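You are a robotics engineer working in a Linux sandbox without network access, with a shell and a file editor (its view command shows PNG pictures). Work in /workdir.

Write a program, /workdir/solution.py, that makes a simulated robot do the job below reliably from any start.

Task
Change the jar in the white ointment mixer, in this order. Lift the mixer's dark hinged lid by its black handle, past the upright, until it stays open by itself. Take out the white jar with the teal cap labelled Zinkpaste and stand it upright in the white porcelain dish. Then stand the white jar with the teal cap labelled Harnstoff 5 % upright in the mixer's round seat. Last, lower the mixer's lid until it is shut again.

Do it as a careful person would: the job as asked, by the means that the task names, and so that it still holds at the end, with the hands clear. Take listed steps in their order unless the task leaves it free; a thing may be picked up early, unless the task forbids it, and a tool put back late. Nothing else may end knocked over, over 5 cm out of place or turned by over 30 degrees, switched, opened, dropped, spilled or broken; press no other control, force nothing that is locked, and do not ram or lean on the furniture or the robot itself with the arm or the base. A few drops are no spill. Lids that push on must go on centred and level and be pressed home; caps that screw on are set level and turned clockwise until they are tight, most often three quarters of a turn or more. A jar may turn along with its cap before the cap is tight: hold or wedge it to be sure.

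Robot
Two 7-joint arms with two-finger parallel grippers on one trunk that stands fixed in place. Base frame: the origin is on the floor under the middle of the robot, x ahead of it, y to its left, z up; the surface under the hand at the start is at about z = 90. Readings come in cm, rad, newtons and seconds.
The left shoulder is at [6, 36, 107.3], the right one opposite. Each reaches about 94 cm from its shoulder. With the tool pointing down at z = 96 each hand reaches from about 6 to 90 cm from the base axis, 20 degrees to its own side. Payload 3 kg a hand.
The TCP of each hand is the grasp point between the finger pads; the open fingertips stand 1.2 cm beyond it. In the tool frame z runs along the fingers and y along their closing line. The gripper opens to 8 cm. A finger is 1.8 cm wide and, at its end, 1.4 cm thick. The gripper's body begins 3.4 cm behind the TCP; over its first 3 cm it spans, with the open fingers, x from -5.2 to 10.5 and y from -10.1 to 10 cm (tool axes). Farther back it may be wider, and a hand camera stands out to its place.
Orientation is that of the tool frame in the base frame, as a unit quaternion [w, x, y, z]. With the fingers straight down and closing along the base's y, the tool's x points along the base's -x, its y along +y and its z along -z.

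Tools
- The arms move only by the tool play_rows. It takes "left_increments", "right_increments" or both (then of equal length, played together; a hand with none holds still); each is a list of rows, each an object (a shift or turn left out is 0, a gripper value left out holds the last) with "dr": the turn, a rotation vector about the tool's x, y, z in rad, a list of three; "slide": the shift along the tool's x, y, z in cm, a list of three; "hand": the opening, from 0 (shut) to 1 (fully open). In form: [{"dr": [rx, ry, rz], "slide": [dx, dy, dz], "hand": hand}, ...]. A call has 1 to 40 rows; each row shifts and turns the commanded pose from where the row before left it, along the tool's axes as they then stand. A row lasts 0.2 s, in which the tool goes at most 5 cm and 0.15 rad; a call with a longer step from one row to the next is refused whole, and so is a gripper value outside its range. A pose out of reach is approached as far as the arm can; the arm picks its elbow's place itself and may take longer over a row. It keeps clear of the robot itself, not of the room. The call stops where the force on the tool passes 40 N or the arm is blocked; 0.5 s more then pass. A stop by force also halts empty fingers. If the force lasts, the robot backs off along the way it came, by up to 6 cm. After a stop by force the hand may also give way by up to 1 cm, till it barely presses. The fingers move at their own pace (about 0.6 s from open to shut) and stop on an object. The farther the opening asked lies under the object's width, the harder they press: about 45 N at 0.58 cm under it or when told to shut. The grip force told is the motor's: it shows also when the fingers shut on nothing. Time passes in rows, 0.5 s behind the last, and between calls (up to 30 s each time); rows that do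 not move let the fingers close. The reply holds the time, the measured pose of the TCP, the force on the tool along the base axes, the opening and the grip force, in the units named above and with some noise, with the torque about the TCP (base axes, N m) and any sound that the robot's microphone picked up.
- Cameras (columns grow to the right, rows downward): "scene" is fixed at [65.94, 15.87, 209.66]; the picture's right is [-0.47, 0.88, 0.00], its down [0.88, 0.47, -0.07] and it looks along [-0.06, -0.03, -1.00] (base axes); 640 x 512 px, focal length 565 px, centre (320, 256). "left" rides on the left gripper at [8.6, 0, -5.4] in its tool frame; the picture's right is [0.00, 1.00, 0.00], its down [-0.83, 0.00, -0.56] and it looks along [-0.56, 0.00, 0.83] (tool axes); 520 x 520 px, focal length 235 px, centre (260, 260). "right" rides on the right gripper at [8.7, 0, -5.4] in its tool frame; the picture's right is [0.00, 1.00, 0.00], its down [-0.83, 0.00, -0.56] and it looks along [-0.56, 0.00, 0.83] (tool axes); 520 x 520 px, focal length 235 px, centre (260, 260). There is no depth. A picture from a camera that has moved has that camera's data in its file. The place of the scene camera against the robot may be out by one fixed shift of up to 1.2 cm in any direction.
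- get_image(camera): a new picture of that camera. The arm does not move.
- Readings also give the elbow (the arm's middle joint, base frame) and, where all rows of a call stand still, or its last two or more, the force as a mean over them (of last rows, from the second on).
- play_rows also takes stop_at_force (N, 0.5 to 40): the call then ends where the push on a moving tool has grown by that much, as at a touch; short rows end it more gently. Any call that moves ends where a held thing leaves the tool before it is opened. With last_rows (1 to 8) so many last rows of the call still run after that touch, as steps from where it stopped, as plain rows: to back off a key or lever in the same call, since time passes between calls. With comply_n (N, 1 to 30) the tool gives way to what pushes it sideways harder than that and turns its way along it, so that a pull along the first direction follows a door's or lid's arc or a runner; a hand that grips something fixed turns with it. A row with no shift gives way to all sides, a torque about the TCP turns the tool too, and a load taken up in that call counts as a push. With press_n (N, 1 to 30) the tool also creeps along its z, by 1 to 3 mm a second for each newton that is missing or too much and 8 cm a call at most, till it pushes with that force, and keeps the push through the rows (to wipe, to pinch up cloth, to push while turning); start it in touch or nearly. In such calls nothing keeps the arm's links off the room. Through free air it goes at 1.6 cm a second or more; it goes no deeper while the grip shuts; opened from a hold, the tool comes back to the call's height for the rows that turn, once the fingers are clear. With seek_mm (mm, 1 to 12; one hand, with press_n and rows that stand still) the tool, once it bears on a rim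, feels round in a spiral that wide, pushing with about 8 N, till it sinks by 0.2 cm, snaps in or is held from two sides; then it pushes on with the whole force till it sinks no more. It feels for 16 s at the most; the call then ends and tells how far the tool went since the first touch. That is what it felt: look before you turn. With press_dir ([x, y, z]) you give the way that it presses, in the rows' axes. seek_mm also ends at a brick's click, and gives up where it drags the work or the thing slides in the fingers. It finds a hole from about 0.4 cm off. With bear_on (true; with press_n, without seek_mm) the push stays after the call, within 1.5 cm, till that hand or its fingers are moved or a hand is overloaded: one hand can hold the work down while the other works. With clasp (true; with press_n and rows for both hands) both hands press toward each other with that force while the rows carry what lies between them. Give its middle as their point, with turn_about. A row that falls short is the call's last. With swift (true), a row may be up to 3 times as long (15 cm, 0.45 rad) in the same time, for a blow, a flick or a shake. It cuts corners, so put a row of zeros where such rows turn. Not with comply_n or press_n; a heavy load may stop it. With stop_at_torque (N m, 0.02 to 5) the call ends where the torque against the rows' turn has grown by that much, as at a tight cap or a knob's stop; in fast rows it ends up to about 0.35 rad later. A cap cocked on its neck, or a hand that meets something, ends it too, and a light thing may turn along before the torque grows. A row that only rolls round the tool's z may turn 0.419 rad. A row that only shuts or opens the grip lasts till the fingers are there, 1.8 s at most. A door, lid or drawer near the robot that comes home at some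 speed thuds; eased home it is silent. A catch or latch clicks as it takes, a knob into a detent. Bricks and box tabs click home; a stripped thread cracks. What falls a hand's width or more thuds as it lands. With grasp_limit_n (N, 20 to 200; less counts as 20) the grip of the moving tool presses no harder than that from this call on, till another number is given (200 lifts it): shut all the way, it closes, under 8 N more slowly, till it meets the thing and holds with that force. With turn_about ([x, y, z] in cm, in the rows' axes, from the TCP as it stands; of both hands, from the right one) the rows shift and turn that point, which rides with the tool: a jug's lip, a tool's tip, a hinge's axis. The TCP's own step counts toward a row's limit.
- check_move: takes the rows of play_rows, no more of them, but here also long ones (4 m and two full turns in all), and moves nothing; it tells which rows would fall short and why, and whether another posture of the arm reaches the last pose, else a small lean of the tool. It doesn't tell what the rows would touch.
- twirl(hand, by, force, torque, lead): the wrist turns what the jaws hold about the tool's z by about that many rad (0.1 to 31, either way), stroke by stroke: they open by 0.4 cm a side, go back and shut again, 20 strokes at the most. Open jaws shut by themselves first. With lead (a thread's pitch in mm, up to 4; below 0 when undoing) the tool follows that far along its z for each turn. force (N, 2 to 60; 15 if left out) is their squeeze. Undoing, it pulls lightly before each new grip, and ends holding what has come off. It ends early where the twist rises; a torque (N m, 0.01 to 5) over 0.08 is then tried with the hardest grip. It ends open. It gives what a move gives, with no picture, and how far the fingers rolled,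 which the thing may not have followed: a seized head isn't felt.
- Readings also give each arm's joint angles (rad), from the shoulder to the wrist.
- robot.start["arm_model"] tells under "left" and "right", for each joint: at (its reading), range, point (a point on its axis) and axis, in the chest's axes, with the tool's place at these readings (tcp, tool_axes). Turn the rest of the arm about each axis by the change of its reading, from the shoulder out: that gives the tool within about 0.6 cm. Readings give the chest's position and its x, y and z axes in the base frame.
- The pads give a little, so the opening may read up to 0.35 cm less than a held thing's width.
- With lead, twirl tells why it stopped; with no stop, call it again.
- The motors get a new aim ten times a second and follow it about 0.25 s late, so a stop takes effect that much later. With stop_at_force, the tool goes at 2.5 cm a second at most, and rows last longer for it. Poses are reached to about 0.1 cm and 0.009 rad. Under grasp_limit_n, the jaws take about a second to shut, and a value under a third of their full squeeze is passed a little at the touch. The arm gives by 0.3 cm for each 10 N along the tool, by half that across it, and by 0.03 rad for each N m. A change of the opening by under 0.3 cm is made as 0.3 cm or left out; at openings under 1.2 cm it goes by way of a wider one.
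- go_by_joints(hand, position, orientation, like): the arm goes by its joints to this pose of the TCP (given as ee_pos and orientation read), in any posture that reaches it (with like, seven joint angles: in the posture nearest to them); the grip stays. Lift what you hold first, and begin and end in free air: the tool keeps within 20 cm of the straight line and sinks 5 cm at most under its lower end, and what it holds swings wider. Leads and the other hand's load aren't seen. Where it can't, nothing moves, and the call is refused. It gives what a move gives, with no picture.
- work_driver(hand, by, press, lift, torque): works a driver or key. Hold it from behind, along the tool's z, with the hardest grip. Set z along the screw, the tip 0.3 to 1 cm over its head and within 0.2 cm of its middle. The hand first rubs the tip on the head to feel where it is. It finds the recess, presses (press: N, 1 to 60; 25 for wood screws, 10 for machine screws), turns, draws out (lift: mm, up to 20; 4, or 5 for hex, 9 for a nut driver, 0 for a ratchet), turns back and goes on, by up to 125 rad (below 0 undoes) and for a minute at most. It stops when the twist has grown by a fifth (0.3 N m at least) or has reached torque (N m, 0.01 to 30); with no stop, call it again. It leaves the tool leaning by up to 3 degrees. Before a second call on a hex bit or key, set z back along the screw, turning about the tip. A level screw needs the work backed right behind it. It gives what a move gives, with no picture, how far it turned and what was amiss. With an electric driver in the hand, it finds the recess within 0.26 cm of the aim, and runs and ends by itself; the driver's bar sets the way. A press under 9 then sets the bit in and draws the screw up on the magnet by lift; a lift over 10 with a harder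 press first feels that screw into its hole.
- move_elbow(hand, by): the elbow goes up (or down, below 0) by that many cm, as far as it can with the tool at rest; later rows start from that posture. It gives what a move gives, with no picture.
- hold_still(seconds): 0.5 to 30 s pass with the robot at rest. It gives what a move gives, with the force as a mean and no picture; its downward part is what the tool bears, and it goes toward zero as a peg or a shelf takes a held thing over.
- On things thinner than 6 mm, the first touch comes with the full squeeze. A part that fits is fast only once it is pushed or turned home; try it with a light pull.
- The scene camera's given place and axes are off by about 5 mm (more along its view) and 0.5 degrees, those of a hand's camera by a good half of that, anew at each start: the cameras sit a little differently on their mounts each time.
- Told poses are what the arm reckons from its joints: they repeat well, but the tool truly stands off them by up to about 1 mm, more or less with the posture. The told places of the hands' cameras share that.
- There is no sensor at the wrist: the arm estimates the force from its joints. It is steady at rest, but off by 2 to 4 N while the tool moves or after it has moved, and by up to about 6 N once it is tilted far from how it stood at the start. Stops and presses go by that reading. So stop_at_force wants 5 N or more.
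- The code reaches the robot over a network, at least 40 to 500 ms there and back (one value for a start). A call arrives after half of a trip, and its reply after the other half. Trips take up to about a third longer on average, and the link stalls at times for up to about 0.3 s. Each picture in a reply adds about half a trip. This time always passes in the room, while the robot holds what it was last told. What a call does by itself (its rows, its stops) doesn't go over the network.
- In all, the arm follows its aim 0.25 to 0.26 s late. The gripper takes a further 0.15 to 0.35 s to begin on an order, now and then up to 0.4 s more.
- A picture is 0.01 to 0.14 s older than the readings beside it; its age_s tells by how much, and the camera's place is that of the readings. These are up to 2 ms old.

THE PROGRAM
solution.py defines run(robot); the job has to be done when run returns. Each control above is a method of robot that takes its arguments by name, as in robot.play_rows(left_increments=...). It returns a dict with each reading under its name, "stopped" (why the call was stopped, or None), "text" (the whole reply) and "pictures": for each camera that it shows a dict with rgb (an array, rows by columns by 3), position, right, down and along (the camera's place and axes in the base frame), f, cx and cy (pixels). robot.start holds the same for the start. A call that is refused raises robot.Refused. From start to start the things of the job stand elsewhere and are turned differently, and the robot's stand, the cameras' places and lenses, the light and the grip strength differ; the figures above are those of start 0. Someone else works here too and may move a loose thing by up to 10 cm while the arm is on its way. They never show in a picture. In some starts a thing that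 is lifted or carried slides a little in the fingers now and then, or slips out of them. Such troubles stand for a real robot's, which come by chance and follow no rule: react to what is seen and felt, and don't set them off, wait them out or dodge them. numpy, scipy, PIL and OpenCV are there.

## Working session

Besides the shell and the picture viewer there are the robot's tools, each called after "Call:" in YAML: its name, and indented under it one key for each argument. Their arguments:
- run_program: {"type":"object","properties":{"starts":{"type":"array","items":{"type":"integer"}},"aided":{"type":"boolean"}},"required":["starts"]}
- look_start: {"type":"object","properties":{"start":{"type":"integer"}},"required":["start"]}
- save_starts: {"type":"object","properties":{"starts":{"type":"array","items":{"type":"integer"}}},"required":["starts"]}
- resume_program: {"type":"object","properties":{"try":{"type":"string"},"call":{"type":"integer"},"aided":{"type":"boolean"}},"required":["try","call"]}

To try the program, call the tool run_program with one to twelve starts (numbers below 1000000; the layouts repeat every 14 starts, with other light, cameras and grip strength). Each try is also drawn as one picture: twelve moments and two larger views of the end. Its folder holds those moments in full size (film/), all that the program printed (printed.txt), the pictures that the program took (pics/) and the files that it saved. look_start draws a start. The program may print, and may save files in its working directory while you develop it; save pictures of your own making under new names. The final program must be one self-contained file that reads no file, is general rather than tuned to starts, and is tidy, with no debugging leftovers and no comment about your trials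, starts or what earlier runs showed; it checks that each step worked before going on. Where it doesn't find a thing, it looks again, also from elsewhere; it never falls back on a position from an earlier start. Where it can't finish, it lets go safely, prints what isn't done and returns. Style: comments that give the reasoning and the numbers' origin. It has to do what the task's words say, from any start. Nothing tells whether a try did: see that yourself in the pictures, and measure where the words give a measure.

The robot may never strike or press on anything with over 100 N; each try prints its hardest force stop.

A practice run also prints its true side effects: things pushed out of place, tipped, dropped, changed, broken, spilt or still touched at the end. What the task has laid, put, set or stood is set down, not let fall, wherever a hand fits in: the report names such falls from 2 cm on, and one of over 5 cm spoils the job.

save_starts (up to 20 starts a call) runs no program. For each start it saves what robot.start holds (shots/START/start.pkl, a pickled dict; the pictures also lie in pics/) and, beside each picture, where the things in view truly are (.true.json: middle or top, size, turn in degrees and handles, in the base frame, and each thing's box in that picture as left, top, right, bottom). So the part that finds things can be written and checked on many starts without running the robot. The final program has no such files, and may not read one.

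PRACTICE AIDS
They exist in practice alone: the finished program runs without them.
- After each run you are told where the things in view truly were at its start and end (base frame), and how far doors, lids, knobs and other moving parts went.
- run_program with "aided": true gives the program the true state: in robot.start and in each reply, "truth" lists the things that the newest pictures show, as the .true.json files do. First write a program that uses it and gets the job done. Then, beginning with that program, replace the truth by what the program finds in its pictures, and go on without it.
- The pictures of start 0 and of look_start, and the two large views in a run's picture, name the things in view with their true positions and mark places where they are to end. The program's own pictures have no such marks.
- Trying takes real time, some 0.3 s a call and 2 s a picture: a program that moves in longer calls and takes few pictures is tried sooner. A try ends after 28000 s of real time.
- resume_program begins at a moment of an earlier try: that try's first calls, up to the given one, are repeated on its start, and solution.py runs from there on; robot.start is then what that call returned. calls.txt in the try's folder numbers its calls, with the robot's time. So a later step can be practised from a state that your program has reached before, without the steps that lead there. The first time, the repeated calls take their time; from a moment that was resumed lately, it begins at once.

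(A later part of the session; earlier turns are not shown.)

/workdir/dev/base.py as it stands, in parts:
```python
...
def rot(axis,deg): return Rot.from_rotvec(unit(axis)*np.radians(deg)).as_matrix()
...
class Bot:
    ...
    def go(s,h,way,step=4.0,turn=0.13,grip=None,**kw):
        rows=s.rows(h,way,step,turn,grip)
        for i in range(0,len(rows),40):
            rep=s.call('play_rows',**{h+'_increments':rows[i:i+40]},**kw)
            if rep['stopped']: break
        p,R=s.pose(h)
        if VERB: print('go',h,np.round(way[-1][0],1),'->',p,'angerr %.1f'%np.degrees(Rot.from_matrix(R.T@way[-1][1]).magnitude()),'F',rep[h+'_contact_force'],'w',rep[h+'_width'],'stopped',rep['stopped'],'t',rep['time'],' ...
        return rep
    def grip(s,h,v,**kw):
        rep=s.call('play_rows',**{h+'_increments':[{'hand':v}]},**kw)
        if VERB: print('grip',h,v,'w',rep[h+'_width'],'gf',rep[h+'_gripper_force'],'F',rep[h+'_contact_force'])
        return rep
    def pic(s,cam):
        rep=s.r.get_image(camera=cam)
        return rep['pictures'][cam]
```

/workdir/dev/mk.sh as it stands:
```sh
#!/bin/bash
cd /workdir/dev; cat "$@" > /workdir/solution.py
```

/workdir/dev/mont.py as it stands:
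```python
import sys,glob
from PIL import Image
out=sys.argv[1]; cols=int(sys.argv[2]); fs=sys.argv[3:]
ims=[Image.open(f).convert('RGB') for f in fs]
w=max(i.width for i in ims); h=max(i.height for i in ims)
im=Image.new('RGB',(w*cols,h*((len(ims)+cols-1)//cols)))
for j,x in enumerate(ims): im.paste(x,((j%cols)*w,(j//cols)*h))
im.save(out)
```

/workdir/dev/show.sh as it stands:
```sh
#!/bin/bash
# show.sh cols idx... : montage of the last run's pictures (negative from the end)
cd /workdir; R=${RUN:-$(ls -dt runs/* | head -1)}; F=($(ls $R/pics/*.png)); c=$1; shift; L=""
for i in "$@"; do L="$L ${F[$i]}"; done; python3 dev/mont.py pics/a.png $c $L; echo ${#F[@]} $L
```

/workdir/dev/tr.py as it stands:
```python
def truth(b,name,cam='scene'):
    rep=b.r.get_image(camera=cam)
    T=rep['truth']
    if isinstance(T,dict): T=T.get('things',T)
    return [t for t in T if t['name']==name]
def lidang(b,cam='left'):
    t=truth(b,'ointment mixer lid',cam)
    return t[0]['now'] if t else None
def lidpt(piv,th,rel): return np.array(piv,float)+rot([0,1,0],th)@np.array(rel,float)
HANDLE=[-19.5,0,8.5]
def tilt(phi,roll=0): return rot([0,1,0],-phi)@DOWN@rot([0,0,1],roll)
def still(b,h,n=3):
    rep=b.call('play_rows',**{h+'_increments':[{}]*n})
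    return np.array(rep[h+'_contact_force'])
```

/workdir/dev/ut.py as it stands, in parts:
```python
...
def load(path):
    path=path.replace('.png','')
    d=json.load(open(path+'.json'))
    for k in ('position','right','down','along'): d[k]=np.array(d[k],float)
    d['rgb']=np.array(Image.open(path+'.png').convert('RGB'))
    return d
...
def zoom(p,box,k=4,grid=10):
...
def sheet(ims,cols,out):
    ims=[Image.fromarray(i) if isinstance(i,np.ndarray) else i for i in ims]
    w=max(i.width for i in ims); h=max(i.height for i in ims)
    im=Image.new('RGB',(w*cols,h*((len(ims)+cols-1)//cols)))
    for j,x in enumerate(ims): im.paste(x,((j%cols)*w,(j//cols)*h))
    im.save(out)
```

Call:
run_program:
  starts: [10]
  aided: true

```text
start 10: the program ran to its end; ended at 66 s after 37 calls; force stops 0; side effects: none; picture: runs/008_start10/film.png
truly, at the start (base frame, cm): ointment mixer lid middle [77.3, 30.0, 109.6], turned to -0.0 degrees (shut 0.0, open 100.0); catch dish top [65.5, -5.6, 90.7], turned -91.0 degrees; mixing jar middle [53.0, 11.0, 93.6], turned -90.0 degrees; lid middle [53.0, 11.0, 96.8], turned -90.0 degrees
truly, at the end (base frame, cm): ointment mixer lid middle [94.5, 30.0, 115.8], turned to 100.0 degrees (shut 0.0, open 100.0); mixing jar middle [76.5, 30.0, 105.4], turned -90.0 degrees; catch dish top [65.5, -5.6, 90.7], turned -91.0 degrees; mixing jar middle [53.0, 11.0, 93.6], turned -90.0 degrees; mixer cup seat top [76.5, 30.0, 101.7], turned -90.0 degrees; lid middle [76.5, 30.0, 108.6], turned -90.0 degrees; mixer cup middle [76.5, 30.0, 101.4], turned to 0.0 degrees (shut 0.0, open 360.0); ointment mixer middle [75.0, 30.0, 97.5], turned -90.0 degrees; ointment mixer start key middle [63.0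, 28.0, 100.1], slid to -0.0 (shut 0.0, open 0.2); ointment mixer stop key middle [63.0, 23.5, 100.1], slid to -0.0 (shut 0.0, open 0.2); ointment mixer power switch middle [62.9, 18.5, 100.3], turned to -12.0 degrees (shut -12.0, open 12.0); ointment mixer time dial middle [59.0, 24.0, 96.0], turned to 0.0 degrees (shut 0.0, open 180.0); lid middle [53.0, 11.0, 96.8], turned -90.0 degrees; ointment mixer cord middle [100.6, 16.5, 92.6]; ointment mixer plug middle [107.8, 14.0, 104.0], turned -90.0 degrees; zinc oxide jar middle [96.6, 20.0, 148.3], turned -97.0 degrees
truly, parts that move: ointment mixer lid turns from 0 (shut) to 100 (open) degrees: -0 at the start, -0 to 100 on the way, 100 at the end; ointment mixer start key slides from 0 (shut) to 2 (open) mm: -0 at the start, -0 to -0 on the way, -0 at the end; ointment mixer stop key slides from 0 (shut) to 2 (open) mm: -0 at the start, -0 to -0 on the way, -0 at the end; ointment mixer power switch turns from -12 (shut) to 12 (open) degrees: -12 at the start, -12 to -12 on the way, -12 at the end; ointment mixer time dial turns from 0 (shut) to 180 (open) degrees: 0 at the start, 0 to 0 on the way, 0 at the end; making bench first unit first drawer slides from 0 (shut) to 430 (open) mm: 0 at the start, 0 to 0 on the way, 0 at the end; mixer cup turns from 0 (shut) to 360 (open) degrees: -0 at the start, -0 to -0 on the way, 0 at the end
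err 0.4 F [-2.0, 0.2, 1.5] w 0.0 stopped None t 18.5 q [-0.115, 0.319, 0.248, 1.395, -0.175, 0.864, 0.176]
   th 50 true 49.7 [0.04, -0.13, -0.19]
go left [ 84.8  30.  126.1] -> [ 84.75  30.04 126.05] angerr 0.2 F [-0.8, -2.2, 1.9] w 0.0 stopped None t 21.7 q [-0.068, 0.52, 0.236, 1.047, -0.199, 1.063, 0.161]
   th 60 true 59.8 [0.08, -0.06, 0.06]
go left [ 87.   30.  126.2] -> [ 86.98  29.93 126.32] angerr 0.3 F [-1.2, -0.9, 1.4] w 0.0 stopped None t 24.9 q [-0.019, 0.714, 0.225, 0.705, -0.213, 1.227, 0.129]
   th 66 true 66.0 [0.14, -0.02, -0.18]
go left [ 84.4  30.  130.3] -> [ 84.5   30.01 130.22] angerr 0.4 F [-0.5, -0.4, 0.6] w 0.0 stopped None t 28.6 q [-0.023, 0.637, 0.227, 0.726, -0.201, 1.29, 0.136]
   free 65.2
go left [ 74.5  42.1 123.4] -> [ 74.52  42.17 123.6 ] angerr 0.7 F [-2.1, -1.8, 3.5] w 3.18 stopped None t 34.3 q [1.358, 0.693, -1.658, 1.991, 2.646, 0.595, -2.019]
    65.2
go left [ 81.5  42.1 123.2] -> [ 81.43  42.1  123.05] angerr 0.1 F [-1.5, -0.3, 1.8] w 3.18 stopped None t 38.7 q [1.07, 0.785, -1.44, 1.728, 2.642, 0.545, -1.909]
    65.2
grip left 0 w 0.52 gf 20.6 F [-1.7, -4.0, 4.0]
go left [ 86.   42.1 124.4] -> [ 85.96  41.86 124.29] angerr 0.1 F [-3.2, -7.7, 2.9] w 0.52 stopped None t 44.8 q [0.867, 0.796, -1.26, 1.478, 2.262, 0.412, -1.571]
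   th 80 true 79.4 [0.15, 0.55, -0.19]
go left [ 89.3  42.1 124.5] -> [ 89.32  41.89 124.43] angerr 0.5 F [-3.0, -10.9, 1.5] w 0.52 stopped None t 47.9 q [0.738, 0.873, -1.201, 1.314, 1.953, 0.424, -1.225]
   th 90 true 89.6 [-0.12, 0.57, -0.12]
go left [ 91.3  42.1 124.3] -> [ 91.34  41.9  124.26] angerr 0.4 F [-2.3, -11.6, 1.4] w 0.52 stopped None t 50.3 q [0.663, 0.937, -1.194, 1.208, 1.838, 0.457, -1.061]
   th 96 true 95.7 [-0.06, 0.7, -0.11]
go left [ 92.3  42.1 124.1] -> [ 92.28  41.88 124.1 ] angerr 0.1 F [-3.1, -15.0, 0.8] w 0.52 stopped None t 52.7 q [0.63, 0.972, -1.203, 1.152, 1.768, 0.485, -0.963]
   th 99 true 98.5 [0.02, 0.62, -0.12]
grip left 0.3 w 2.41 gf 0.0 F [-1.2, -0.2, 2.7]
go left [ 80.9  42.1 128.1] -> [ 80.88  43.08 128.36] angerr 0.5 F [-1.1, -0.7, 2.0] w 2.41 stopped None t 57.6 q [1.038, 0.6, -1.368, 1.644, 1.744, 0.424, -1.251]
    100.0
go left [ 72.5  30.  122. ] -> [ 72.48  29.98 122.1 ] angerr 0.4 F [-0.1, 0.0, 1.6] w 7.99 stopped None t 61.4 q [0.838, 0.771, -1.374, 1.084, 0.775, 1.791, -0.25]
go left [ 74.5  30.  116. ] -> [ 74.53  29.97 115.95] angerr 0.3 F [-0.8, -0.3, 2.0] w 7.99 stopped None t 64.0 q [1.272, 0.773, -1.55, 1.707, 0.956, 1.059, -0.438]
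```

```bash
cd /workdir; R=$(ls -d runs/* | tail -1); head -c 1500 $R/printed.txt; dev/show.sh 3 9 10 11 12 -3 -2
```

```text
go left [ 66.6  30.  115.1] -> [ 66.54  30.01 115.2 ] angerr 0.1 F [-1.6, -1.1, 1.5] w 0.0 stopped None t 3.7 q [-0.164, -0.131, 0.243, 2.325, -0.199, 0.166, 0.272]
go left [ 67.5  30.  113.1] -> [ 67.58  30.08 113.02] angerr 0.1 F [-1.3, -2.1, 2.3] w 0.0 stopped None t 6.0 q [-0.199, -0.072, 0.265, 2.314, -0.286, 0.119, 0.344]
go left [ 69.6  30.  116.4] -> [ 69.54  29.99 116.38] angerr 0.4 F [-2.9, 0.3, -0.3] w 0.0 stopped None t 9.2 q [-0.171, -0.058, 0.255, 2.19, -0.18, 0.264, 0.243]
   th 10 true 9.7 [-0.06, -0.1, -0.32]
go left [ 74.6  30.  121.9] -> [ 74.66  30.01 121.93] angerr 0.3 F [-2.2, 0.3, 2.0] w 0.0 stopped None t 14.0 q [-0.155, 0.073, 0.253, 1.843, -0.131, 0.579, 0.176]
   th 30 true 30.0 [0.09, 0.02, -0.18]
go left [ 81.2  30.  125.3] -> [ 81.12  29.99 125.27] angerr 0.4 F [-2.0, 0.2, 1.5] w 0.0 stopped None t 18.5 q [-0.115, 0.319, 0.248, 1.395, -0.175, 0.864, 0.176]
   th 50 true 49.7 [0.04, -0.13, -0.19]
go left [ 84.8  30.  126.1] -> [ 84.75  30.04 126.05] angerr 0.2 F [-0.8, -2.2, 1.9] w 0.0 stopped None t 21.7 q [-0.068, 0.52, 0.236, 1.047, -0.199, 1.063, 0.161]
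   th 60 true 59.8 [0.08, -0.06, 0.06]
go left [ 87.   30.  126.2] -> [ 86.98  29.93 126.32] angerr 0.3 F [-1.2, -0.9, 1.4] w 0.0 stopped None t 24.9 q [-0.019, 0.714, 0.225, 0.705, -0.213, 1.227, 0.129]
   th 66 true 66.0 [0.14, -0.02, -0.18]
go left [ 84.4  30.  130.3] -> [ 84.5   30.01 130.22] angerr 0.4 F [-0.5, -0.4, 0.6] w 0.0 stopped None t 28.6 q [-0.023, 0.637, 0.227, 0.726, -0.201, 1.21 runs/008_start10/pics/018_left.png runs/008_start10/pics/020_left.png runs/008_start10/pics/023_left.png runs/008_start10/pics/025_left.png runs/008_start10/pics/043_left.png runs/008_start10/pics/045_left.png
```

View /workdir/pics/a.png

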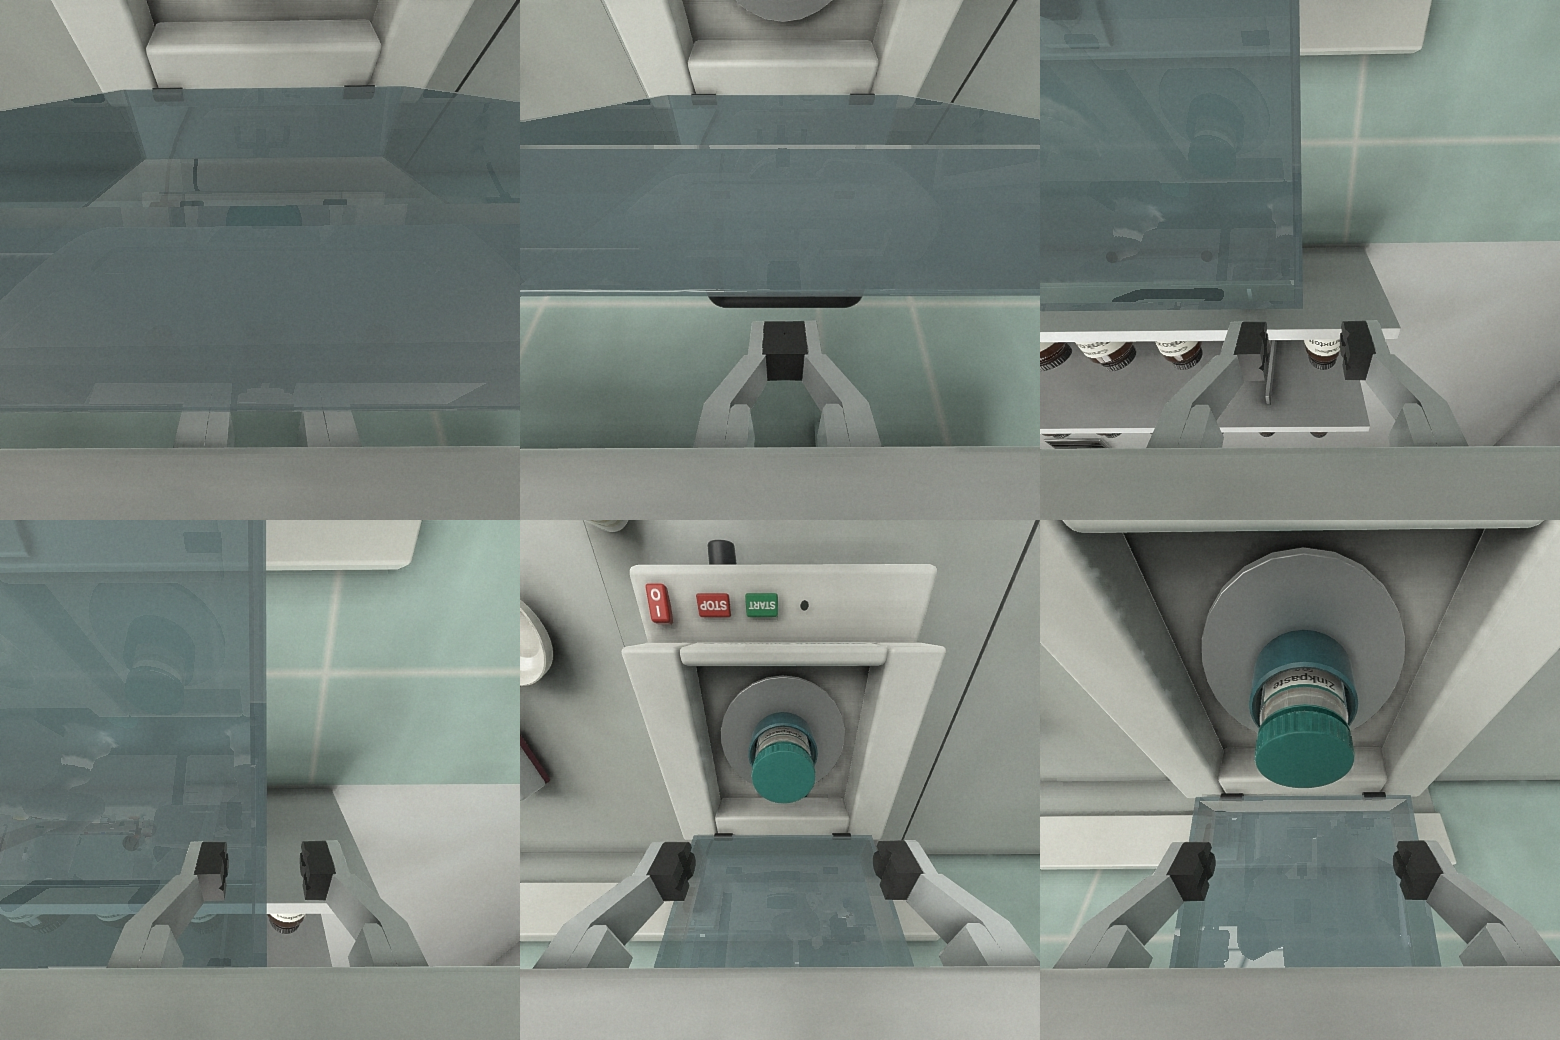

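```bash
cd /workdir/dev; cat > e5.py <<'EOF'
def hookpose(piv,t,psi,gap=0.0,deep=-0.2):
    R=tilt(psi-t)
    return lidpt(piv,t,HANDLE)+R[:,2]*deep+R[:,0]*(1.45+gap),R
def wallpose(piv,t,back=0.0):
    R=tilt(np.interp(t,[66,100],[76,62]))
    return lidpt(piv,t,[-18.5,11.72,0.4])-R[:,2]*back,R
def az(a,phi): return rot([0,0,1],a)@tilt(phi)
def run(robot):
    global VERB
    b=Bot(robot); L='left'; VERB=False
    piv=truth(b,'ointment mixer lid')[0]['pivot']
    dish=np.array(truth(b,'catch dish')[0]['top']); new=np.array(truth(b,'mixing jar')[0]['centre'])
    seat=np.array([piv[0]-12,piv[1],101.7])
    b.go(L,[([piv[0]-28,piv[1]-6,130],tilt(0))],grip=0); b.pic(L)
    b.go(L,[([piv[0]-20,piv[1],122],tilt(0))],grip=0); b.pic(L)
    p,R=hookpose(piv,0,45)
    b.go(L,[(p+[-5,0,6],R)],grip=0); b.pic(L)
    b.go(L,[(p+[-1.2,0,2],R),(p+[-1.2,0,0],R),(p+[-0.3,0,0],R)],stop_at_force=15)
    rep=b.go(L,[hookpose(piv,t,45+t*50/66) for t in np.linspace(0,66,23)[1:]],stop_at_force=22)
    if rep['stopped']: print(rep['stopped']); return
    b.go(L,[hookpose(piv,66,95,0.25),hookpose(piv,66,95,0.25,-4)],stop_at_force=15); print('   free',lidang(b))
    VERB=True
    p,R=wallpose(piv,66,4)
    b.go(L,[(p+[0,-6,8],tilt(45)),(p+[0,0,3],tilt(60)),(p,R)],grip=0.4,step=2,turn=0.07); print('   ',lidang(b))
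    b.go(L,[wallpose(piv,66)],stop_at_force=10)
    b.grip(L,0,grasp_limit_n=20)
    rep=b.go(L,[wallpose(piv,t) for t in np.linspace(66,99.5,12)[1:]],stop_at_force=18); print('   ',lidang(b))
    b.grip(L,0.3)
    b.go(L,[wallpose(piv,100,4)],step=1); print('   ',lidang(b))
    b.go(L,[(seat+[0,0,16],tilt(15))],grip=1); b.pic(L)
    R=az(-15,35); g=seat+[0,0,6.8]
    b.go(L,[(g-R[:,2]*6,R)]); b.pic(L)
    b.go(L,[(g,R)],stop_at_force=10); b.pic(L)
    b.grip(L,0,grasp_limit_n=40)
    b.go(L,[(g+[0,0,6.5],R)],stop_at_force=15); b.pic(L); print(still(b,L))
    a=np.degrees(np.arctan2(dish[1]-36,dish[0]-6)); R=az(a,35)
    b.go(L,[(np.r_[dish[:2],114]-[6,-2,0],R)],step=2); b.pic(L)
    b.go(L,[(dish+[0,0,9],R)],step=2); b.pic(L)
    b.go(L,[(dish+[0,0,6.3],R)],stop_at_force=6,step=0.3); b.pic(L)
    b.grip(L,1)
    b.go(L,[(dish+[0,0,7]-R[:,2]*8,R)],step=2); b.pic(L); print(truth(b,'mixing jar'))
    b.go(L,[(seat+[0,-10,16],tilt(15)),(seat+[2,0,12],tilt(0))]); b.pic(L)
    b.go(L,[(new+[0,0,20],tilt(0)),(new+[0,0,10],tilt(0))]); b.pic(L)
    b.go(L,[(new+[0,0,1.6],tilt(0))],stop_at_force=10); b.pic(L)
    b.grip(L,0)
    b.go(L,[(new+[0,0,20],tilt(0))],step=2); b.pic(L); print(still(b,L))
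    b.go(L,[(seat+[0,0,12],tilt(0))],step=2); b.pic(L)
    b.go(L,[(seat+[0,0,4.7],tilt(0))],stop_at_force=6,step=0.3); b.pic(L)
    b.grip(L,1)
    b.go(L,[(seat+[0,0,14],tilt(0))],step=2); b.pic(L)
EOF
./mk.sh base.py tr.py e5.py
```

```text
(no output)
```

Call:
run_program:
  starts: [12]
  aided: true

```text
start 12: the program ran to its end; ended at 107 s after 59 calls; force stops 0; side effects: none; picture: runs/009_start12/film.png
truly, at the start (base frame, cm): ointment mixer lid middle [72.3, 25.0, 109.6], turned to -0.0 degrees (shut 0.0, open 100.0); catch dish top [81.8, -9.9, 90.7], turned 76.0 degrees; mixing jar middle [48.0, 6.0, 93.6], turned -90.0 degrees; lid middle [48.0, 6.0, 96.8], turned -90.0 degrees; ointment mixer power switch middle [57.9, 13.5, 100.3], turned to -12.0 degrees (shut -12.0, open 12.0)
truly, at the end (base frame, cm): ointment mixer lid middle [89.5, 25.0, 115.8], turned to 100.0 degrees (shut 0.0, open 100.0); mixing jar middle [81.8, -10.0, 94.3], turned -107.0 degrees; catch dish top [81.8, -9.9, 90.7], turned 76.0 degrees; mixing jar middle [71.6, 25.0, 105.4], turned -91.0 degrees; mixer cup seat top [71.5, 25.0, 101.7], turned -90.0 degrees; lid middle [71.6, 25.0, 108.6], turned -91.0 degrees; mixer cup middle [71.5, 25.0, 101.4], turned to -0.0 degrees (shut 0.0, open 360.0); ointment mixer middle [70.0, 25.0, 97.5], turned -90.0 degrees; ointment mixer start key middle [58.0, 23.0, 100.1], slid to -0.0 (shut 0.0, open 0.2); ointment mixer stop key middle [58.0, 18.5, 100.1], slid to -0.0 (shut 0.0, open 0.2); ointment mixer power switch middle [57.9, 13.5, 100.3], turned to -12.0 degrees (shut -12.0, open 12.0); ointment mixer time dial middle [54.0, 19.0, 96.0], turned to 0.0 degrees (shut 0.0,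 open 180.0); ointment mixer cord middle [95.6, 11.5, 92.6]; ointment mixer plug middle [102.8, 9.0, 104.0], turned -90.0 degrees; zinc oxide jar middle [91.6, 15.0, 148.3], turned -97.0 degrees; lid middle [81.8, -10.0, 97.5], turned -107.0 degrees
truly, parts that move: ointment mixer lid turns from 0 (shut) to 100 (open) degrees: -0 at the start, -0 to 100 on the way, 100 at the end; ointment mixer power switch turns from -12 (shut) to 12 (open) degrees: -12 at the start, -12 to -12 on the way, -12 at the end; ointment mixer stop key slides from 0 (shut) to 2 (open) mm: -0 at the start, -0 to -0 on the way, -0 at the end; ointment mixer start key slides from 0 (shut) to 2 (open) mm: -0 at the start, -0 to -0 on the way, -0 at the end; ointment mixer time dial turns from 0 (shut) to 180 (open) degrees: 0 at the start, 0 to 0 on the way, 0 at the end; making bench first unit first drawer slides from 0 (shut) to 430 (open) mm: 0 at the start, 0 to 0 on the way, 0 at the end; mixer cup turns from 0 (shut) to 360 (open) degrees: 0 at the start, -0.1 to 0 on the way, -0 at the end; hotplate stirrer heat dial turns from 0 (shut) to 240 (open) degrees: 0 at the start, 0 to 0 on the way, 0 at the end
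-7.9 114. ] -> [ 75.71  -7.93 113.98] angerr 0.2 F [0.3, -0.8, 2.5] w 5.94 stopped None t 63.4 q [0.333, 0.6, 0.316, 1.285, -0.283, 0.677, 0.162]
go left [81.8 -9.9 99.7] -> [81.74 -9.93 99.73] angerr 0.1 F [2.1, -2.8, 1.4] w 5.94 stopped None t 66.1 q [0.4, 0.993, 0.258, 0.969, -0.312, 0.597, 0.133]
go left [81.8 -9.9 97. ] -> [81.76 -9.98 97.36] angerr 0.1 F [3.4, -0.6, 3.2] w 5.94 stopped stopped in row 10 (left hand): the force on the tool changed by as much as was asked; the commanded pose now lies on the row's line, as far along as the tool got t 69.5 q [0.403, 1.021, 0.248, 0.976, -0.316, 0.56, 0.14]
grip left 1 w 8.01 gf 0.1 F [3.5, -0.6, 3.0]
go left [ 77.9  -7.5 104.3] -> [ 77.94  -7.48 104.23] angerr 0.5 F [1.5, -2.3, 1.5] w 8.01 stopped None t 73.0 q [0.342, 0.733, 0.272, 1.306, -0.3, 0.529, 0.159]
[{'name': 'mixing jar', 'centre': [81.8, -10.0, 94.3], 'size': [6.0, 6.0, 7.2], 'yaw': -107.0, 'tilt': 0, 'foot_top_z': [90.7, 97.9]}, {'name': 'mixing jar', 'centre': [48.0, 6.0, 93.6], 'size': [6.0, 6.0, 7.2], 'yaw': -90.0, 'tilt': 0, 'foot_top_z': [90.0, 97.2]}]
go left [ 73.5  25.  113.7] -> [ 73.55  25.12 113.65] angerr 0.3 F [-0.5, -0.4, 2.6] w 8.01 stopped None t 76.6 q [0.065, 0.419, 0.124, 1.326, -0.049, 1.398, 0.183]
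go left [ 48.    6.  103.6] -> [ 48.12   5.85 103.58] angerr 0.5 F [0.0, -1.8, 2.2] w 8.01 stopped None t 81.7 q [1.787, -0.122, -1.145, 2.222, -0.138, 0.974, 0.731]
go left [48.   6.  95.2] -> [47.93  5.99 95.16] angerr 0.2 F [0.0, -0.8, 3.1] w 8.01 stopped None t 86.2 q [1.765, 0.175, -1.147, 2.313, 0.225, 0.77, 0.461]
grip left 0 w 5.94 gf 32.0 F [0.1, -0.9, 3.2]
go left [ 48.    6.  113.6] -> [ 48.13   5.97 113.58] angerr 0.3 F [0.6, -1.8, -0.8] w 5.94 stopped None t 91.4 q [1.77, -0.281, -1.051, 2.042, -0.257, 1.257, 0.817]
[ 1.  -2.  -0.8]
go left [ 71.5  25.  113.7] -> [ 71.49  24.83 113.66] angerr 0.3 F [0.8, -0.9, 0.6] w 5.8 stopped None t 97.0 q [0.958, 0.56, -1.068, 1.422, 0.49, 1.442, -0.108]
go left [ 71.5  25.  106.4] -> [ 71.51  25.11 107.27] angerr 0.2 F [0.1, -1.1, 3.3] w 5.8 stopped stopped in row 24 (left hand): the force on the tool changed by as much as was asked; the commanded pose now lies on the row's line, as far along as the tool got t 103.0 q [0.981, 0.592, -1.054, 1.559, 0.529, 1.3, -0.143]
grip left 1 w 8.01 gf 0.1 F [-0.9, -1.1, 3.1]
go left [ 71.5  25.  115.7] -> [ 71.45  25.13 115.7 ] angerr 0.3 F [2.2, -1.6, -1.5] w 8.01 stopped None t 106.4 q [0.934, 0.543, -1.054, 1.375, 0.468, 1.484, -0.096]
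```

```bash
cd /workdir; R=$(ls -d runs/* | tail -1); head -c 2600 $R/printed.txt; dev/show.sh 4 -15 -13 -12 -11 -10 -9 -8 -6 -5 -4 -3 -2
```

```text
   free 65.6
go left [ 72.5  36.7 123.5] -> [ 72.37  36.71 123.61] angerr 0.4 F [3.6, -3.6, 1.1] w 3.19 stopped None t 29.1 q [0.031, 0.042, -0.052, 2.232, -0.037, -0.459, 0.03]
    65.6
go left [ 76.3  36.7 122.6] -> [ 76.36  36.59 122.53] angerr 0.4 F [4.0, -4.3, 1.9] w 3.19 stopped None t 31.9 q [0.009, 0.164, -0.038, 2.096, -0.084, -0.447, 0.07]
grip left 0 w 0.5 gf 19.1 F [4.9, -3.9, 2.1]
go left [ 86.9  36.7 123.7] -> [ 86.94  36.73 123.63] angerr 0.4 F [2.2, 1.5, -0.4] w 0.5 stopped None t 39.9 q [-0.175, 0.41, 0.175, 1.566, -0.223, 0.093, 0.155]
    99.2
grip left 0.3 w 2.41 gf 0.0 F [3.8, -2.9, 0.8]
go left [ 83.6  36.7 125.5] -> [ 83.58  36.65 125.5 ] angerr 0.4 F [5.1, -2.6, 2.0] w 2.41 stopped None t 43.9 q [-0.213, 0.288, 0.208, 1.702, -0.195, 0.072, 0.141]
    100.0
go left [ 71.5  25.  117.7] -> [ 71.42  25.02 117.79] angerr 0.3 F [2.9, -0.9, 2.5] w 8.01 stopped None t 46.5 q [-0.086, 0.169, 0.288, 1.66, -0.117, 1.063, 0.236]
go left [ 68.2  25.9 113.4] -> [ 68.29  25.89 113.32] angerr 0.6 F [2.1, -2.7, 4.2] w 8.01 stopped None t 48.4 q [-0.126, -0.031, 0.286, 2.171, 0.19, 0.393, -0.257]
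go left [ 71.5  25.  108.5] -> [ 71.49  25.03 108.47] angerr 0.2 F [1.5, -2.1, 2.5] w 8.01 stopped None t 51.8 q [-0.105, 0.127, 0.276, 2.114, 0.075, 0.297, -0.166]
grip left 0 w 5.94 gf 32.0 F [2.1, -2.2, 2.2]
go left [ 71.5  25.  115. ] -> [ 71.47  25.04 115.05] angerr 0.2 F [3.7, -3.1, -0.2] w 5.94 stopped None t 57.6 q [-0.108, 0.051, 0.274, 2.03, 0.093, 0.456, -0.169]
[ 3.8 -3.2 -0.2]
go left [ 75.8  -7.9 114. ] -> [ 75.71  -7.93 113.98] angerr 0.2 F [0.3, -0.8, 2.5] w 5.94 stopped None t 63.4 q [0.333, 0.6, 0.316, 1.285, -0.283, 0.677, 0.162]
go left [81.8 -9.9 99.7] -> [81.74 -9.93 99.73] angerr 0.1 F [2.1, -2.8, 1.4] w 5.94 stopped None t 66.1 q [0.4, 0.993, 0.258, 0.969, -0.312, 0.597, 0.133]
go left [81.8 -9.9 97. ] -> [81.76 -9.98 97.36] angerr 0.1 F [3.4, -0.6, 3.2] w 5.94 stopped stopped in row 10 (left hand): the force on the tool changed by as much as was asked; the commanded pose now lies on the row's line, as far along as the tool got t 69.5 q [0.403, 1.021, 0.248, 0.976, -0.316, 0.56, 0.14]
grip left 1 w 8.01 gf 0.1 F [3.5, -0.6, 3.0]
go left [ 77.9  -7.5 104.3] -> [ 77.94  -7.48 104.23] angerr 0.5 F [1.5, -2.3, 1.5] w 8.01 stopped None t 73.0 q [0.342, 0.733, 0.272, 1.306, -0.3, 0.529, 0.159]
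[{'name': 'mixing jar', 'centre': [81.8, -10.0, 94.3], 'size': [6.0, 6.0, 7.2], 'yaw': -107.0, 'tilt': 0, 'foot_top_z': [90.7, 97.9]}, {'name': 'mixing jar', 'centre': [48.0, 6.0, 93.6], 'size': [6.0, 6.0, 7.2], 'yaw': -90.0, 'tilt': 0, 'foot_top_z'29 runs/009_start12/pics/032_left.png runs/009_start12/pics/039_left.png runs/009_start12/pics/043_left.png runs/009_start12/pics/045_left.png runs/009_start12/pics/048_left.png runs/009_start12/pics/051_left.png runs/009_start12/pics/052_scene.png runs/009_start12/pics/057_left.png runs/009_start12/pics/059_left.png runs/009_start12/pics/063_left.png runs/009_start12/pics/067_left.png runs/009_start12/pics/070_left.png
```

View /workdir/pics/a.png

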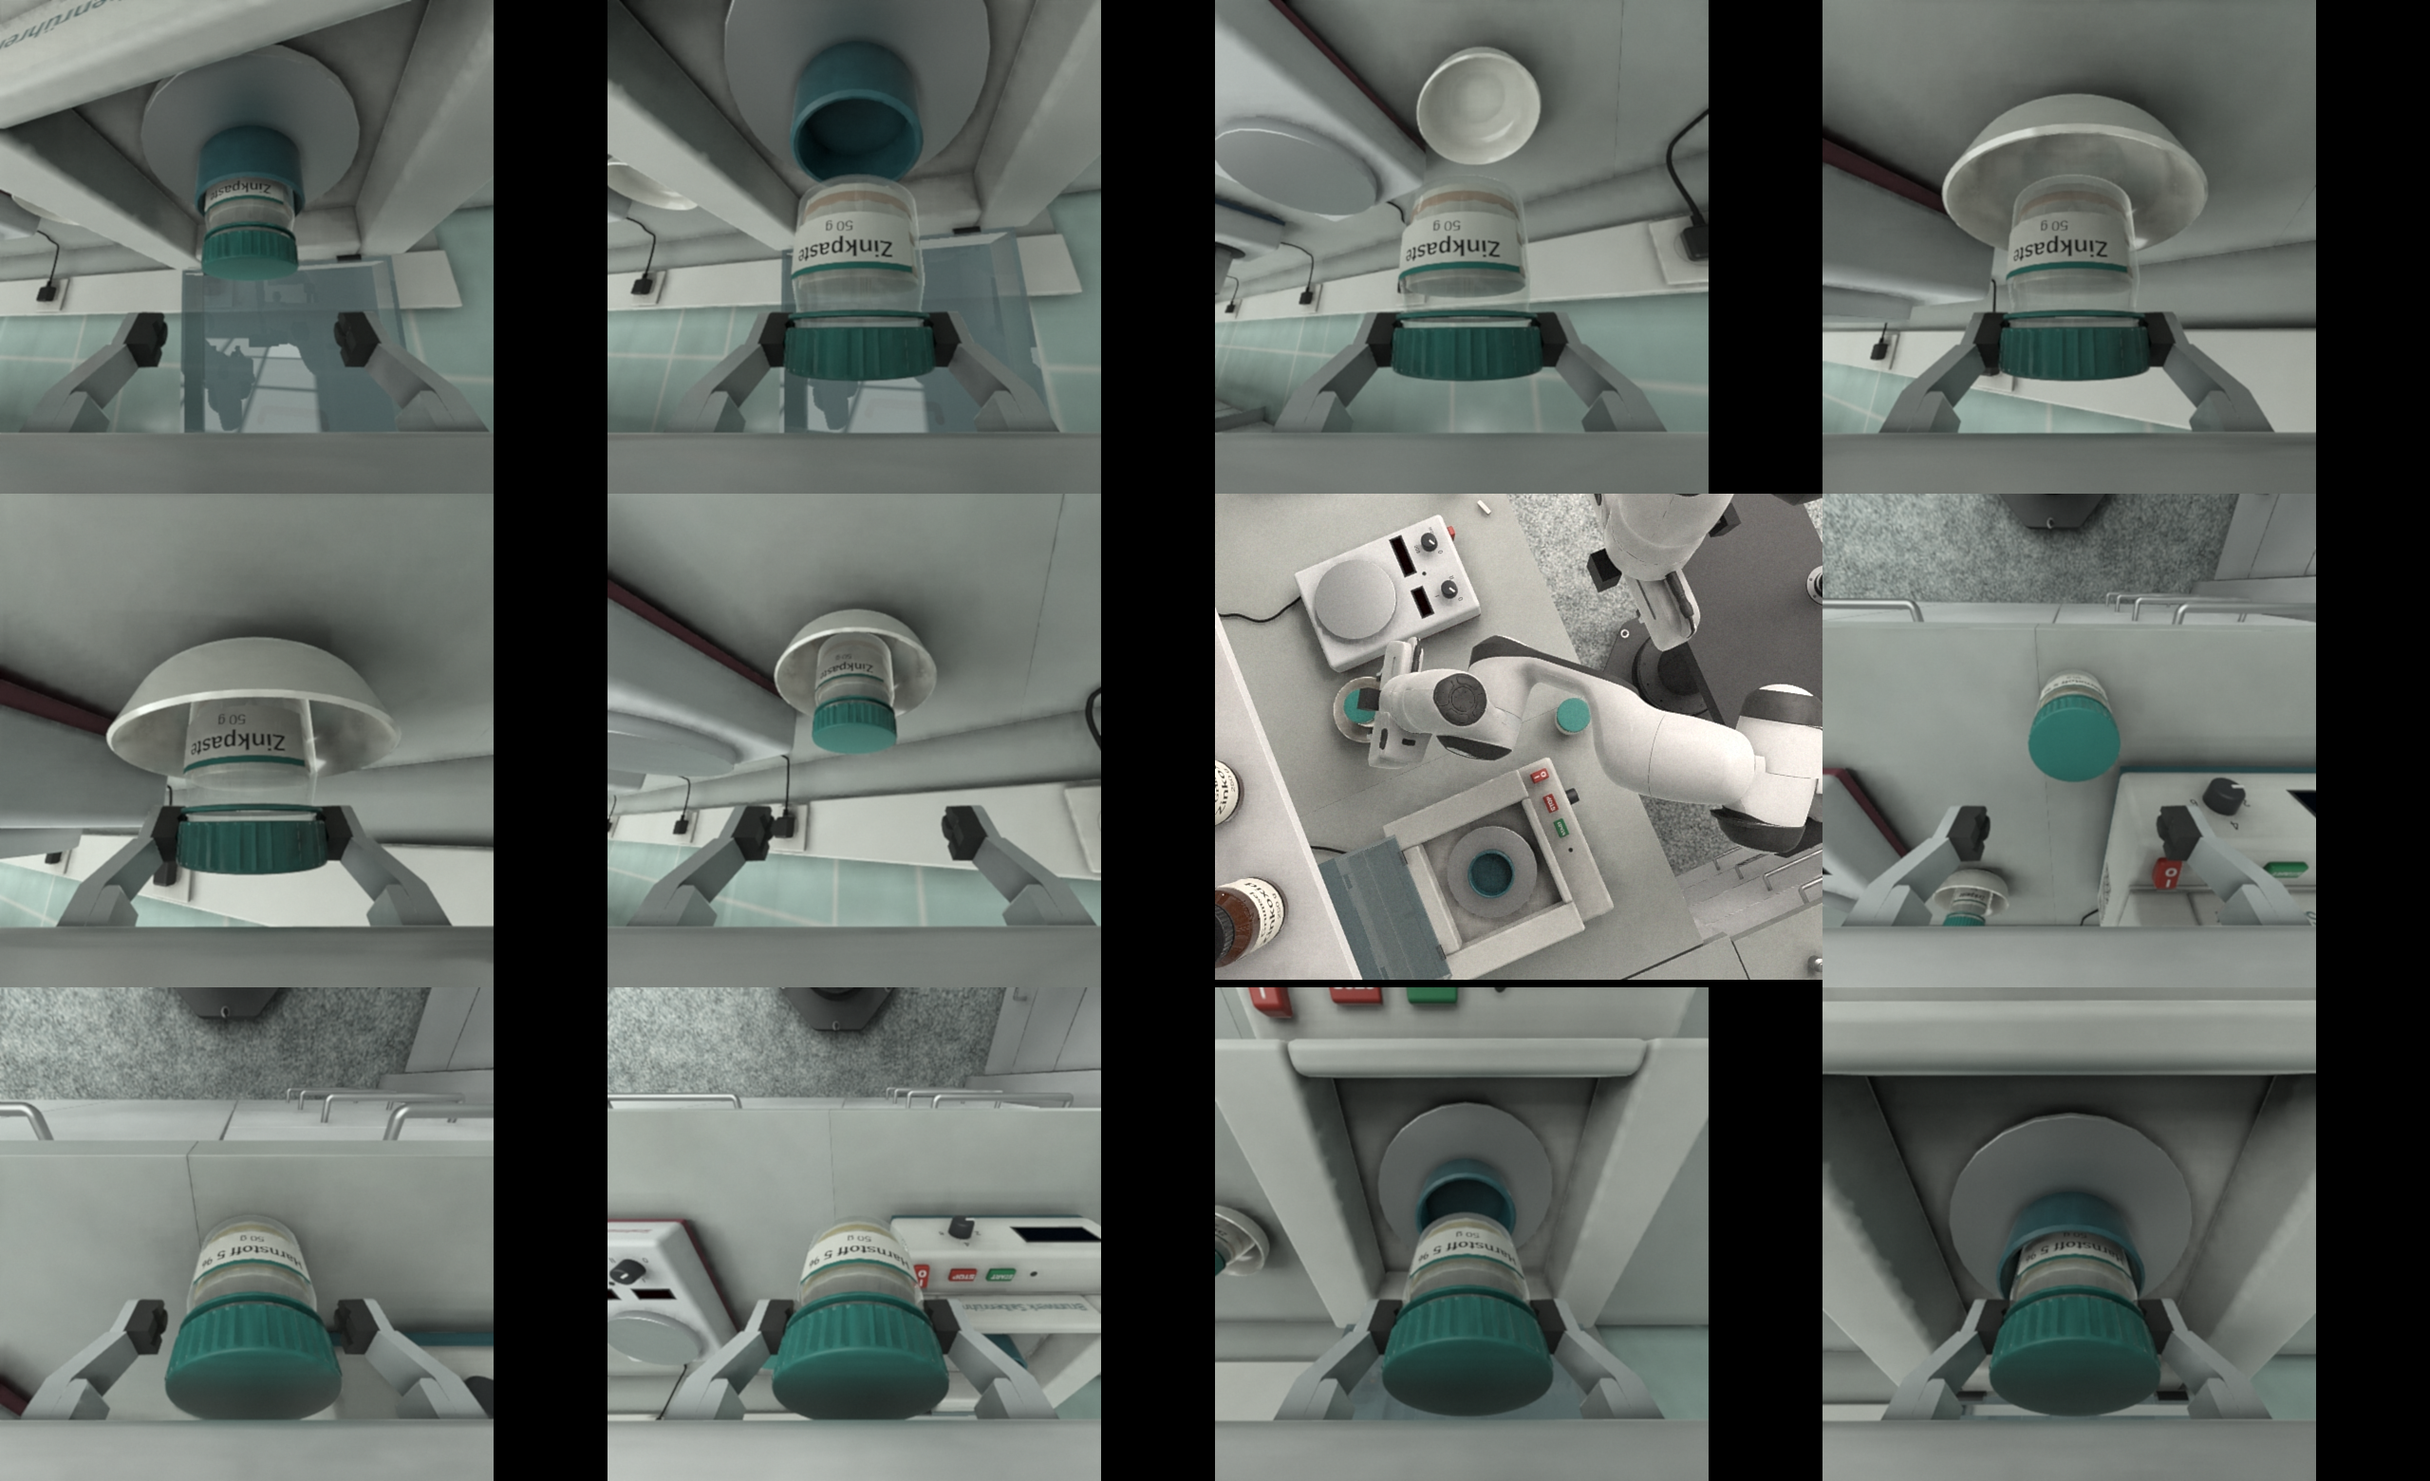

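```bash
cd /workdir; python3 - <<'EOF'
import sys,glob,pickle; sys.path.insert(0,'dev')
from ut import *
ims=[]
for i in (0,7,11):
    p=pickle.load(open(f'shots/{i}/start.pkl','rb'))['pictures']['left']
    ims+= [zoom(p,(90,305,190,405),5)]
p=load('runs/009_start12/pics/'+sorted(glob.glob('runs/009_start12/pics/*_left.png'))[1].split('/')[-1])
ims+=[zoom(p,(210,305,310,405),5)]
ims+=[zoom(load(f),(0,0,520,520),1,0) for f in sorted(glob.glob('runs/009_start12/pics/*_left.png'))[1:5]]
sheet(ims,4,'pics/a.png')
EOF
```

```text
(no output)
```

View /workdir/pics/a.png

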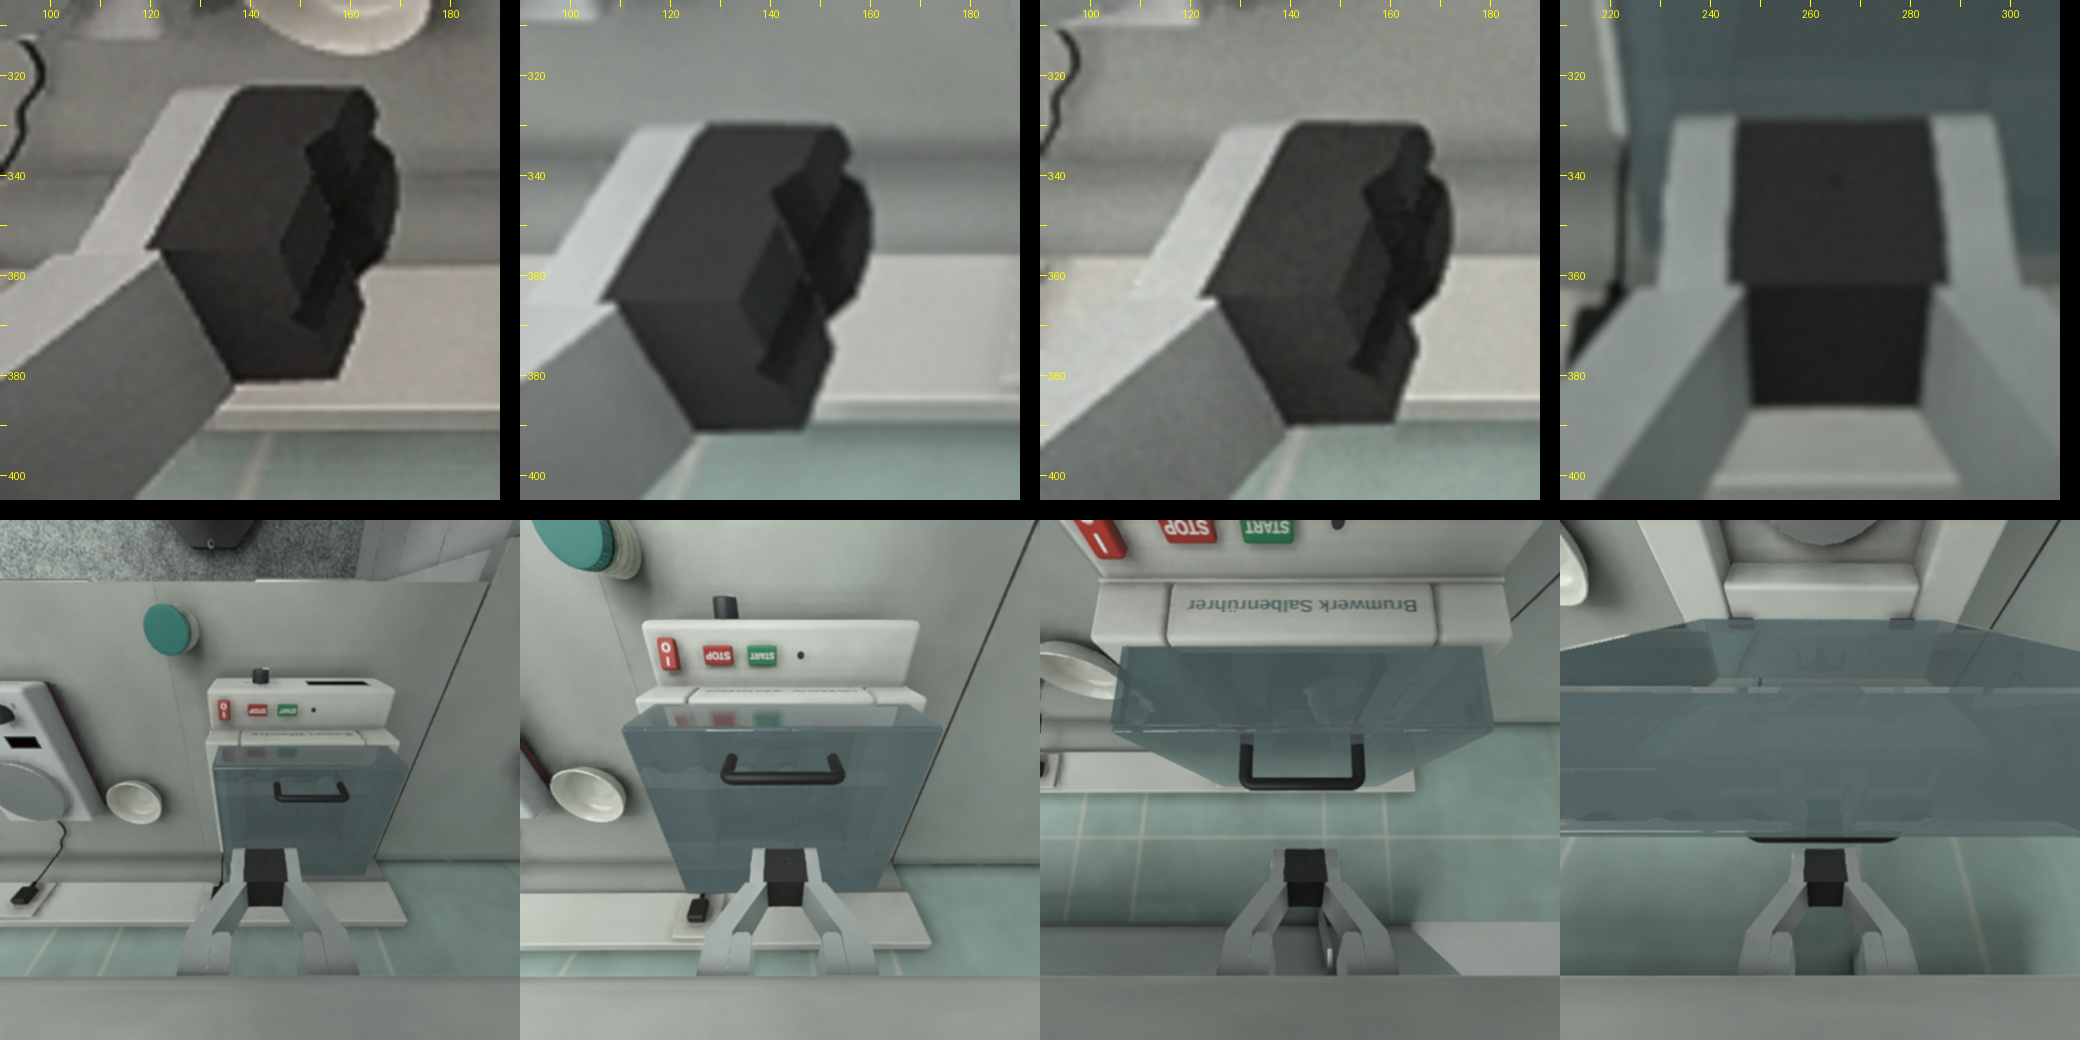

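Call:
save_starts:
  starts: [14,15,16,17,18,19,20,21,22,23,24,25,26,27,28,29,30,31,32,33]

```text
shots/14: start.pkl, pics/000_scene.true.json, pics/000_right.true.json, pics/000_left.true.json
shots/15: start.pkl, pics/000_scene.true.json, pics/000_right.true.json, pics/000_left.true.json
shots/16: start.pkl, pics/000_scene.true.json, pics/000_right.true.json, pics/000_left.true.json
shots/17: start.pkl, pics/000_scene.true.json, pics/000_right.true.json, pics/000_left.true.json
shots/18: start.pkl, pics/000_scene.true.json, pics/000_right.true.json, pics/000_left.true.json
shots/19: start.pkl, pics/000_scene.true.json, pics/000_right.true.json, pics/000_left.true.json
shots/20: start.pkl, pics/000_scene.true.json, pics/000_right.true.json, pics/000_left.true.json
shots/21: start.pkl, pics/000_scene.true.json, pics/000_right.true.json, pics/000_left.true.json
shots/22: start.pkl, pics/000_scene.true.json, pics/000_right.true.json, pics/000_left.true.json
shots/23: start.pkl, pics/000_scene.true.json, pics/000_right.true.json, pics/000_left.true.json
shots/24: start.pkl, pics/000_scene.true.json, pics/000_right.true.json, pics/000_left.true.json
shots/25: start.pkl, pics/000_scene.true.json, pics/000_right.true.json, pics/000_left.true.json
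shots/26: start.pkl, pics/000_scene.true.json, pics/000_right.true.json, pics/000_left.true.json
shots/27: start.pkl, pics/000_scene.true.json, pics/000_right.true.json, pics/000_left.true.json
shots/28: start.pkl, pics/000_scene.true.json, pics/000_right.true.json, pics/000_left.true.json
shots/29: start.pkl, pics/000_scene.true.json, pics/000_right.true.json, pics/000_left.true.json
shots/30: start.pkl, pics/000_scene.true.json, pics/000_right.true.json, pics/000_left.true.json
shots/31: start.pkl, pics/000_scene.true.json, pics/000_right.true.json, pics/000_left.true.json
shots/32: start.pkl, pics/000_scene.true.json, pics/000_right.true.json, pics/000_left.true.json
shots/33: start.pkl, pics/000_scene.true.json, pics/000_right.true.json, pics/000_left.true.json
```

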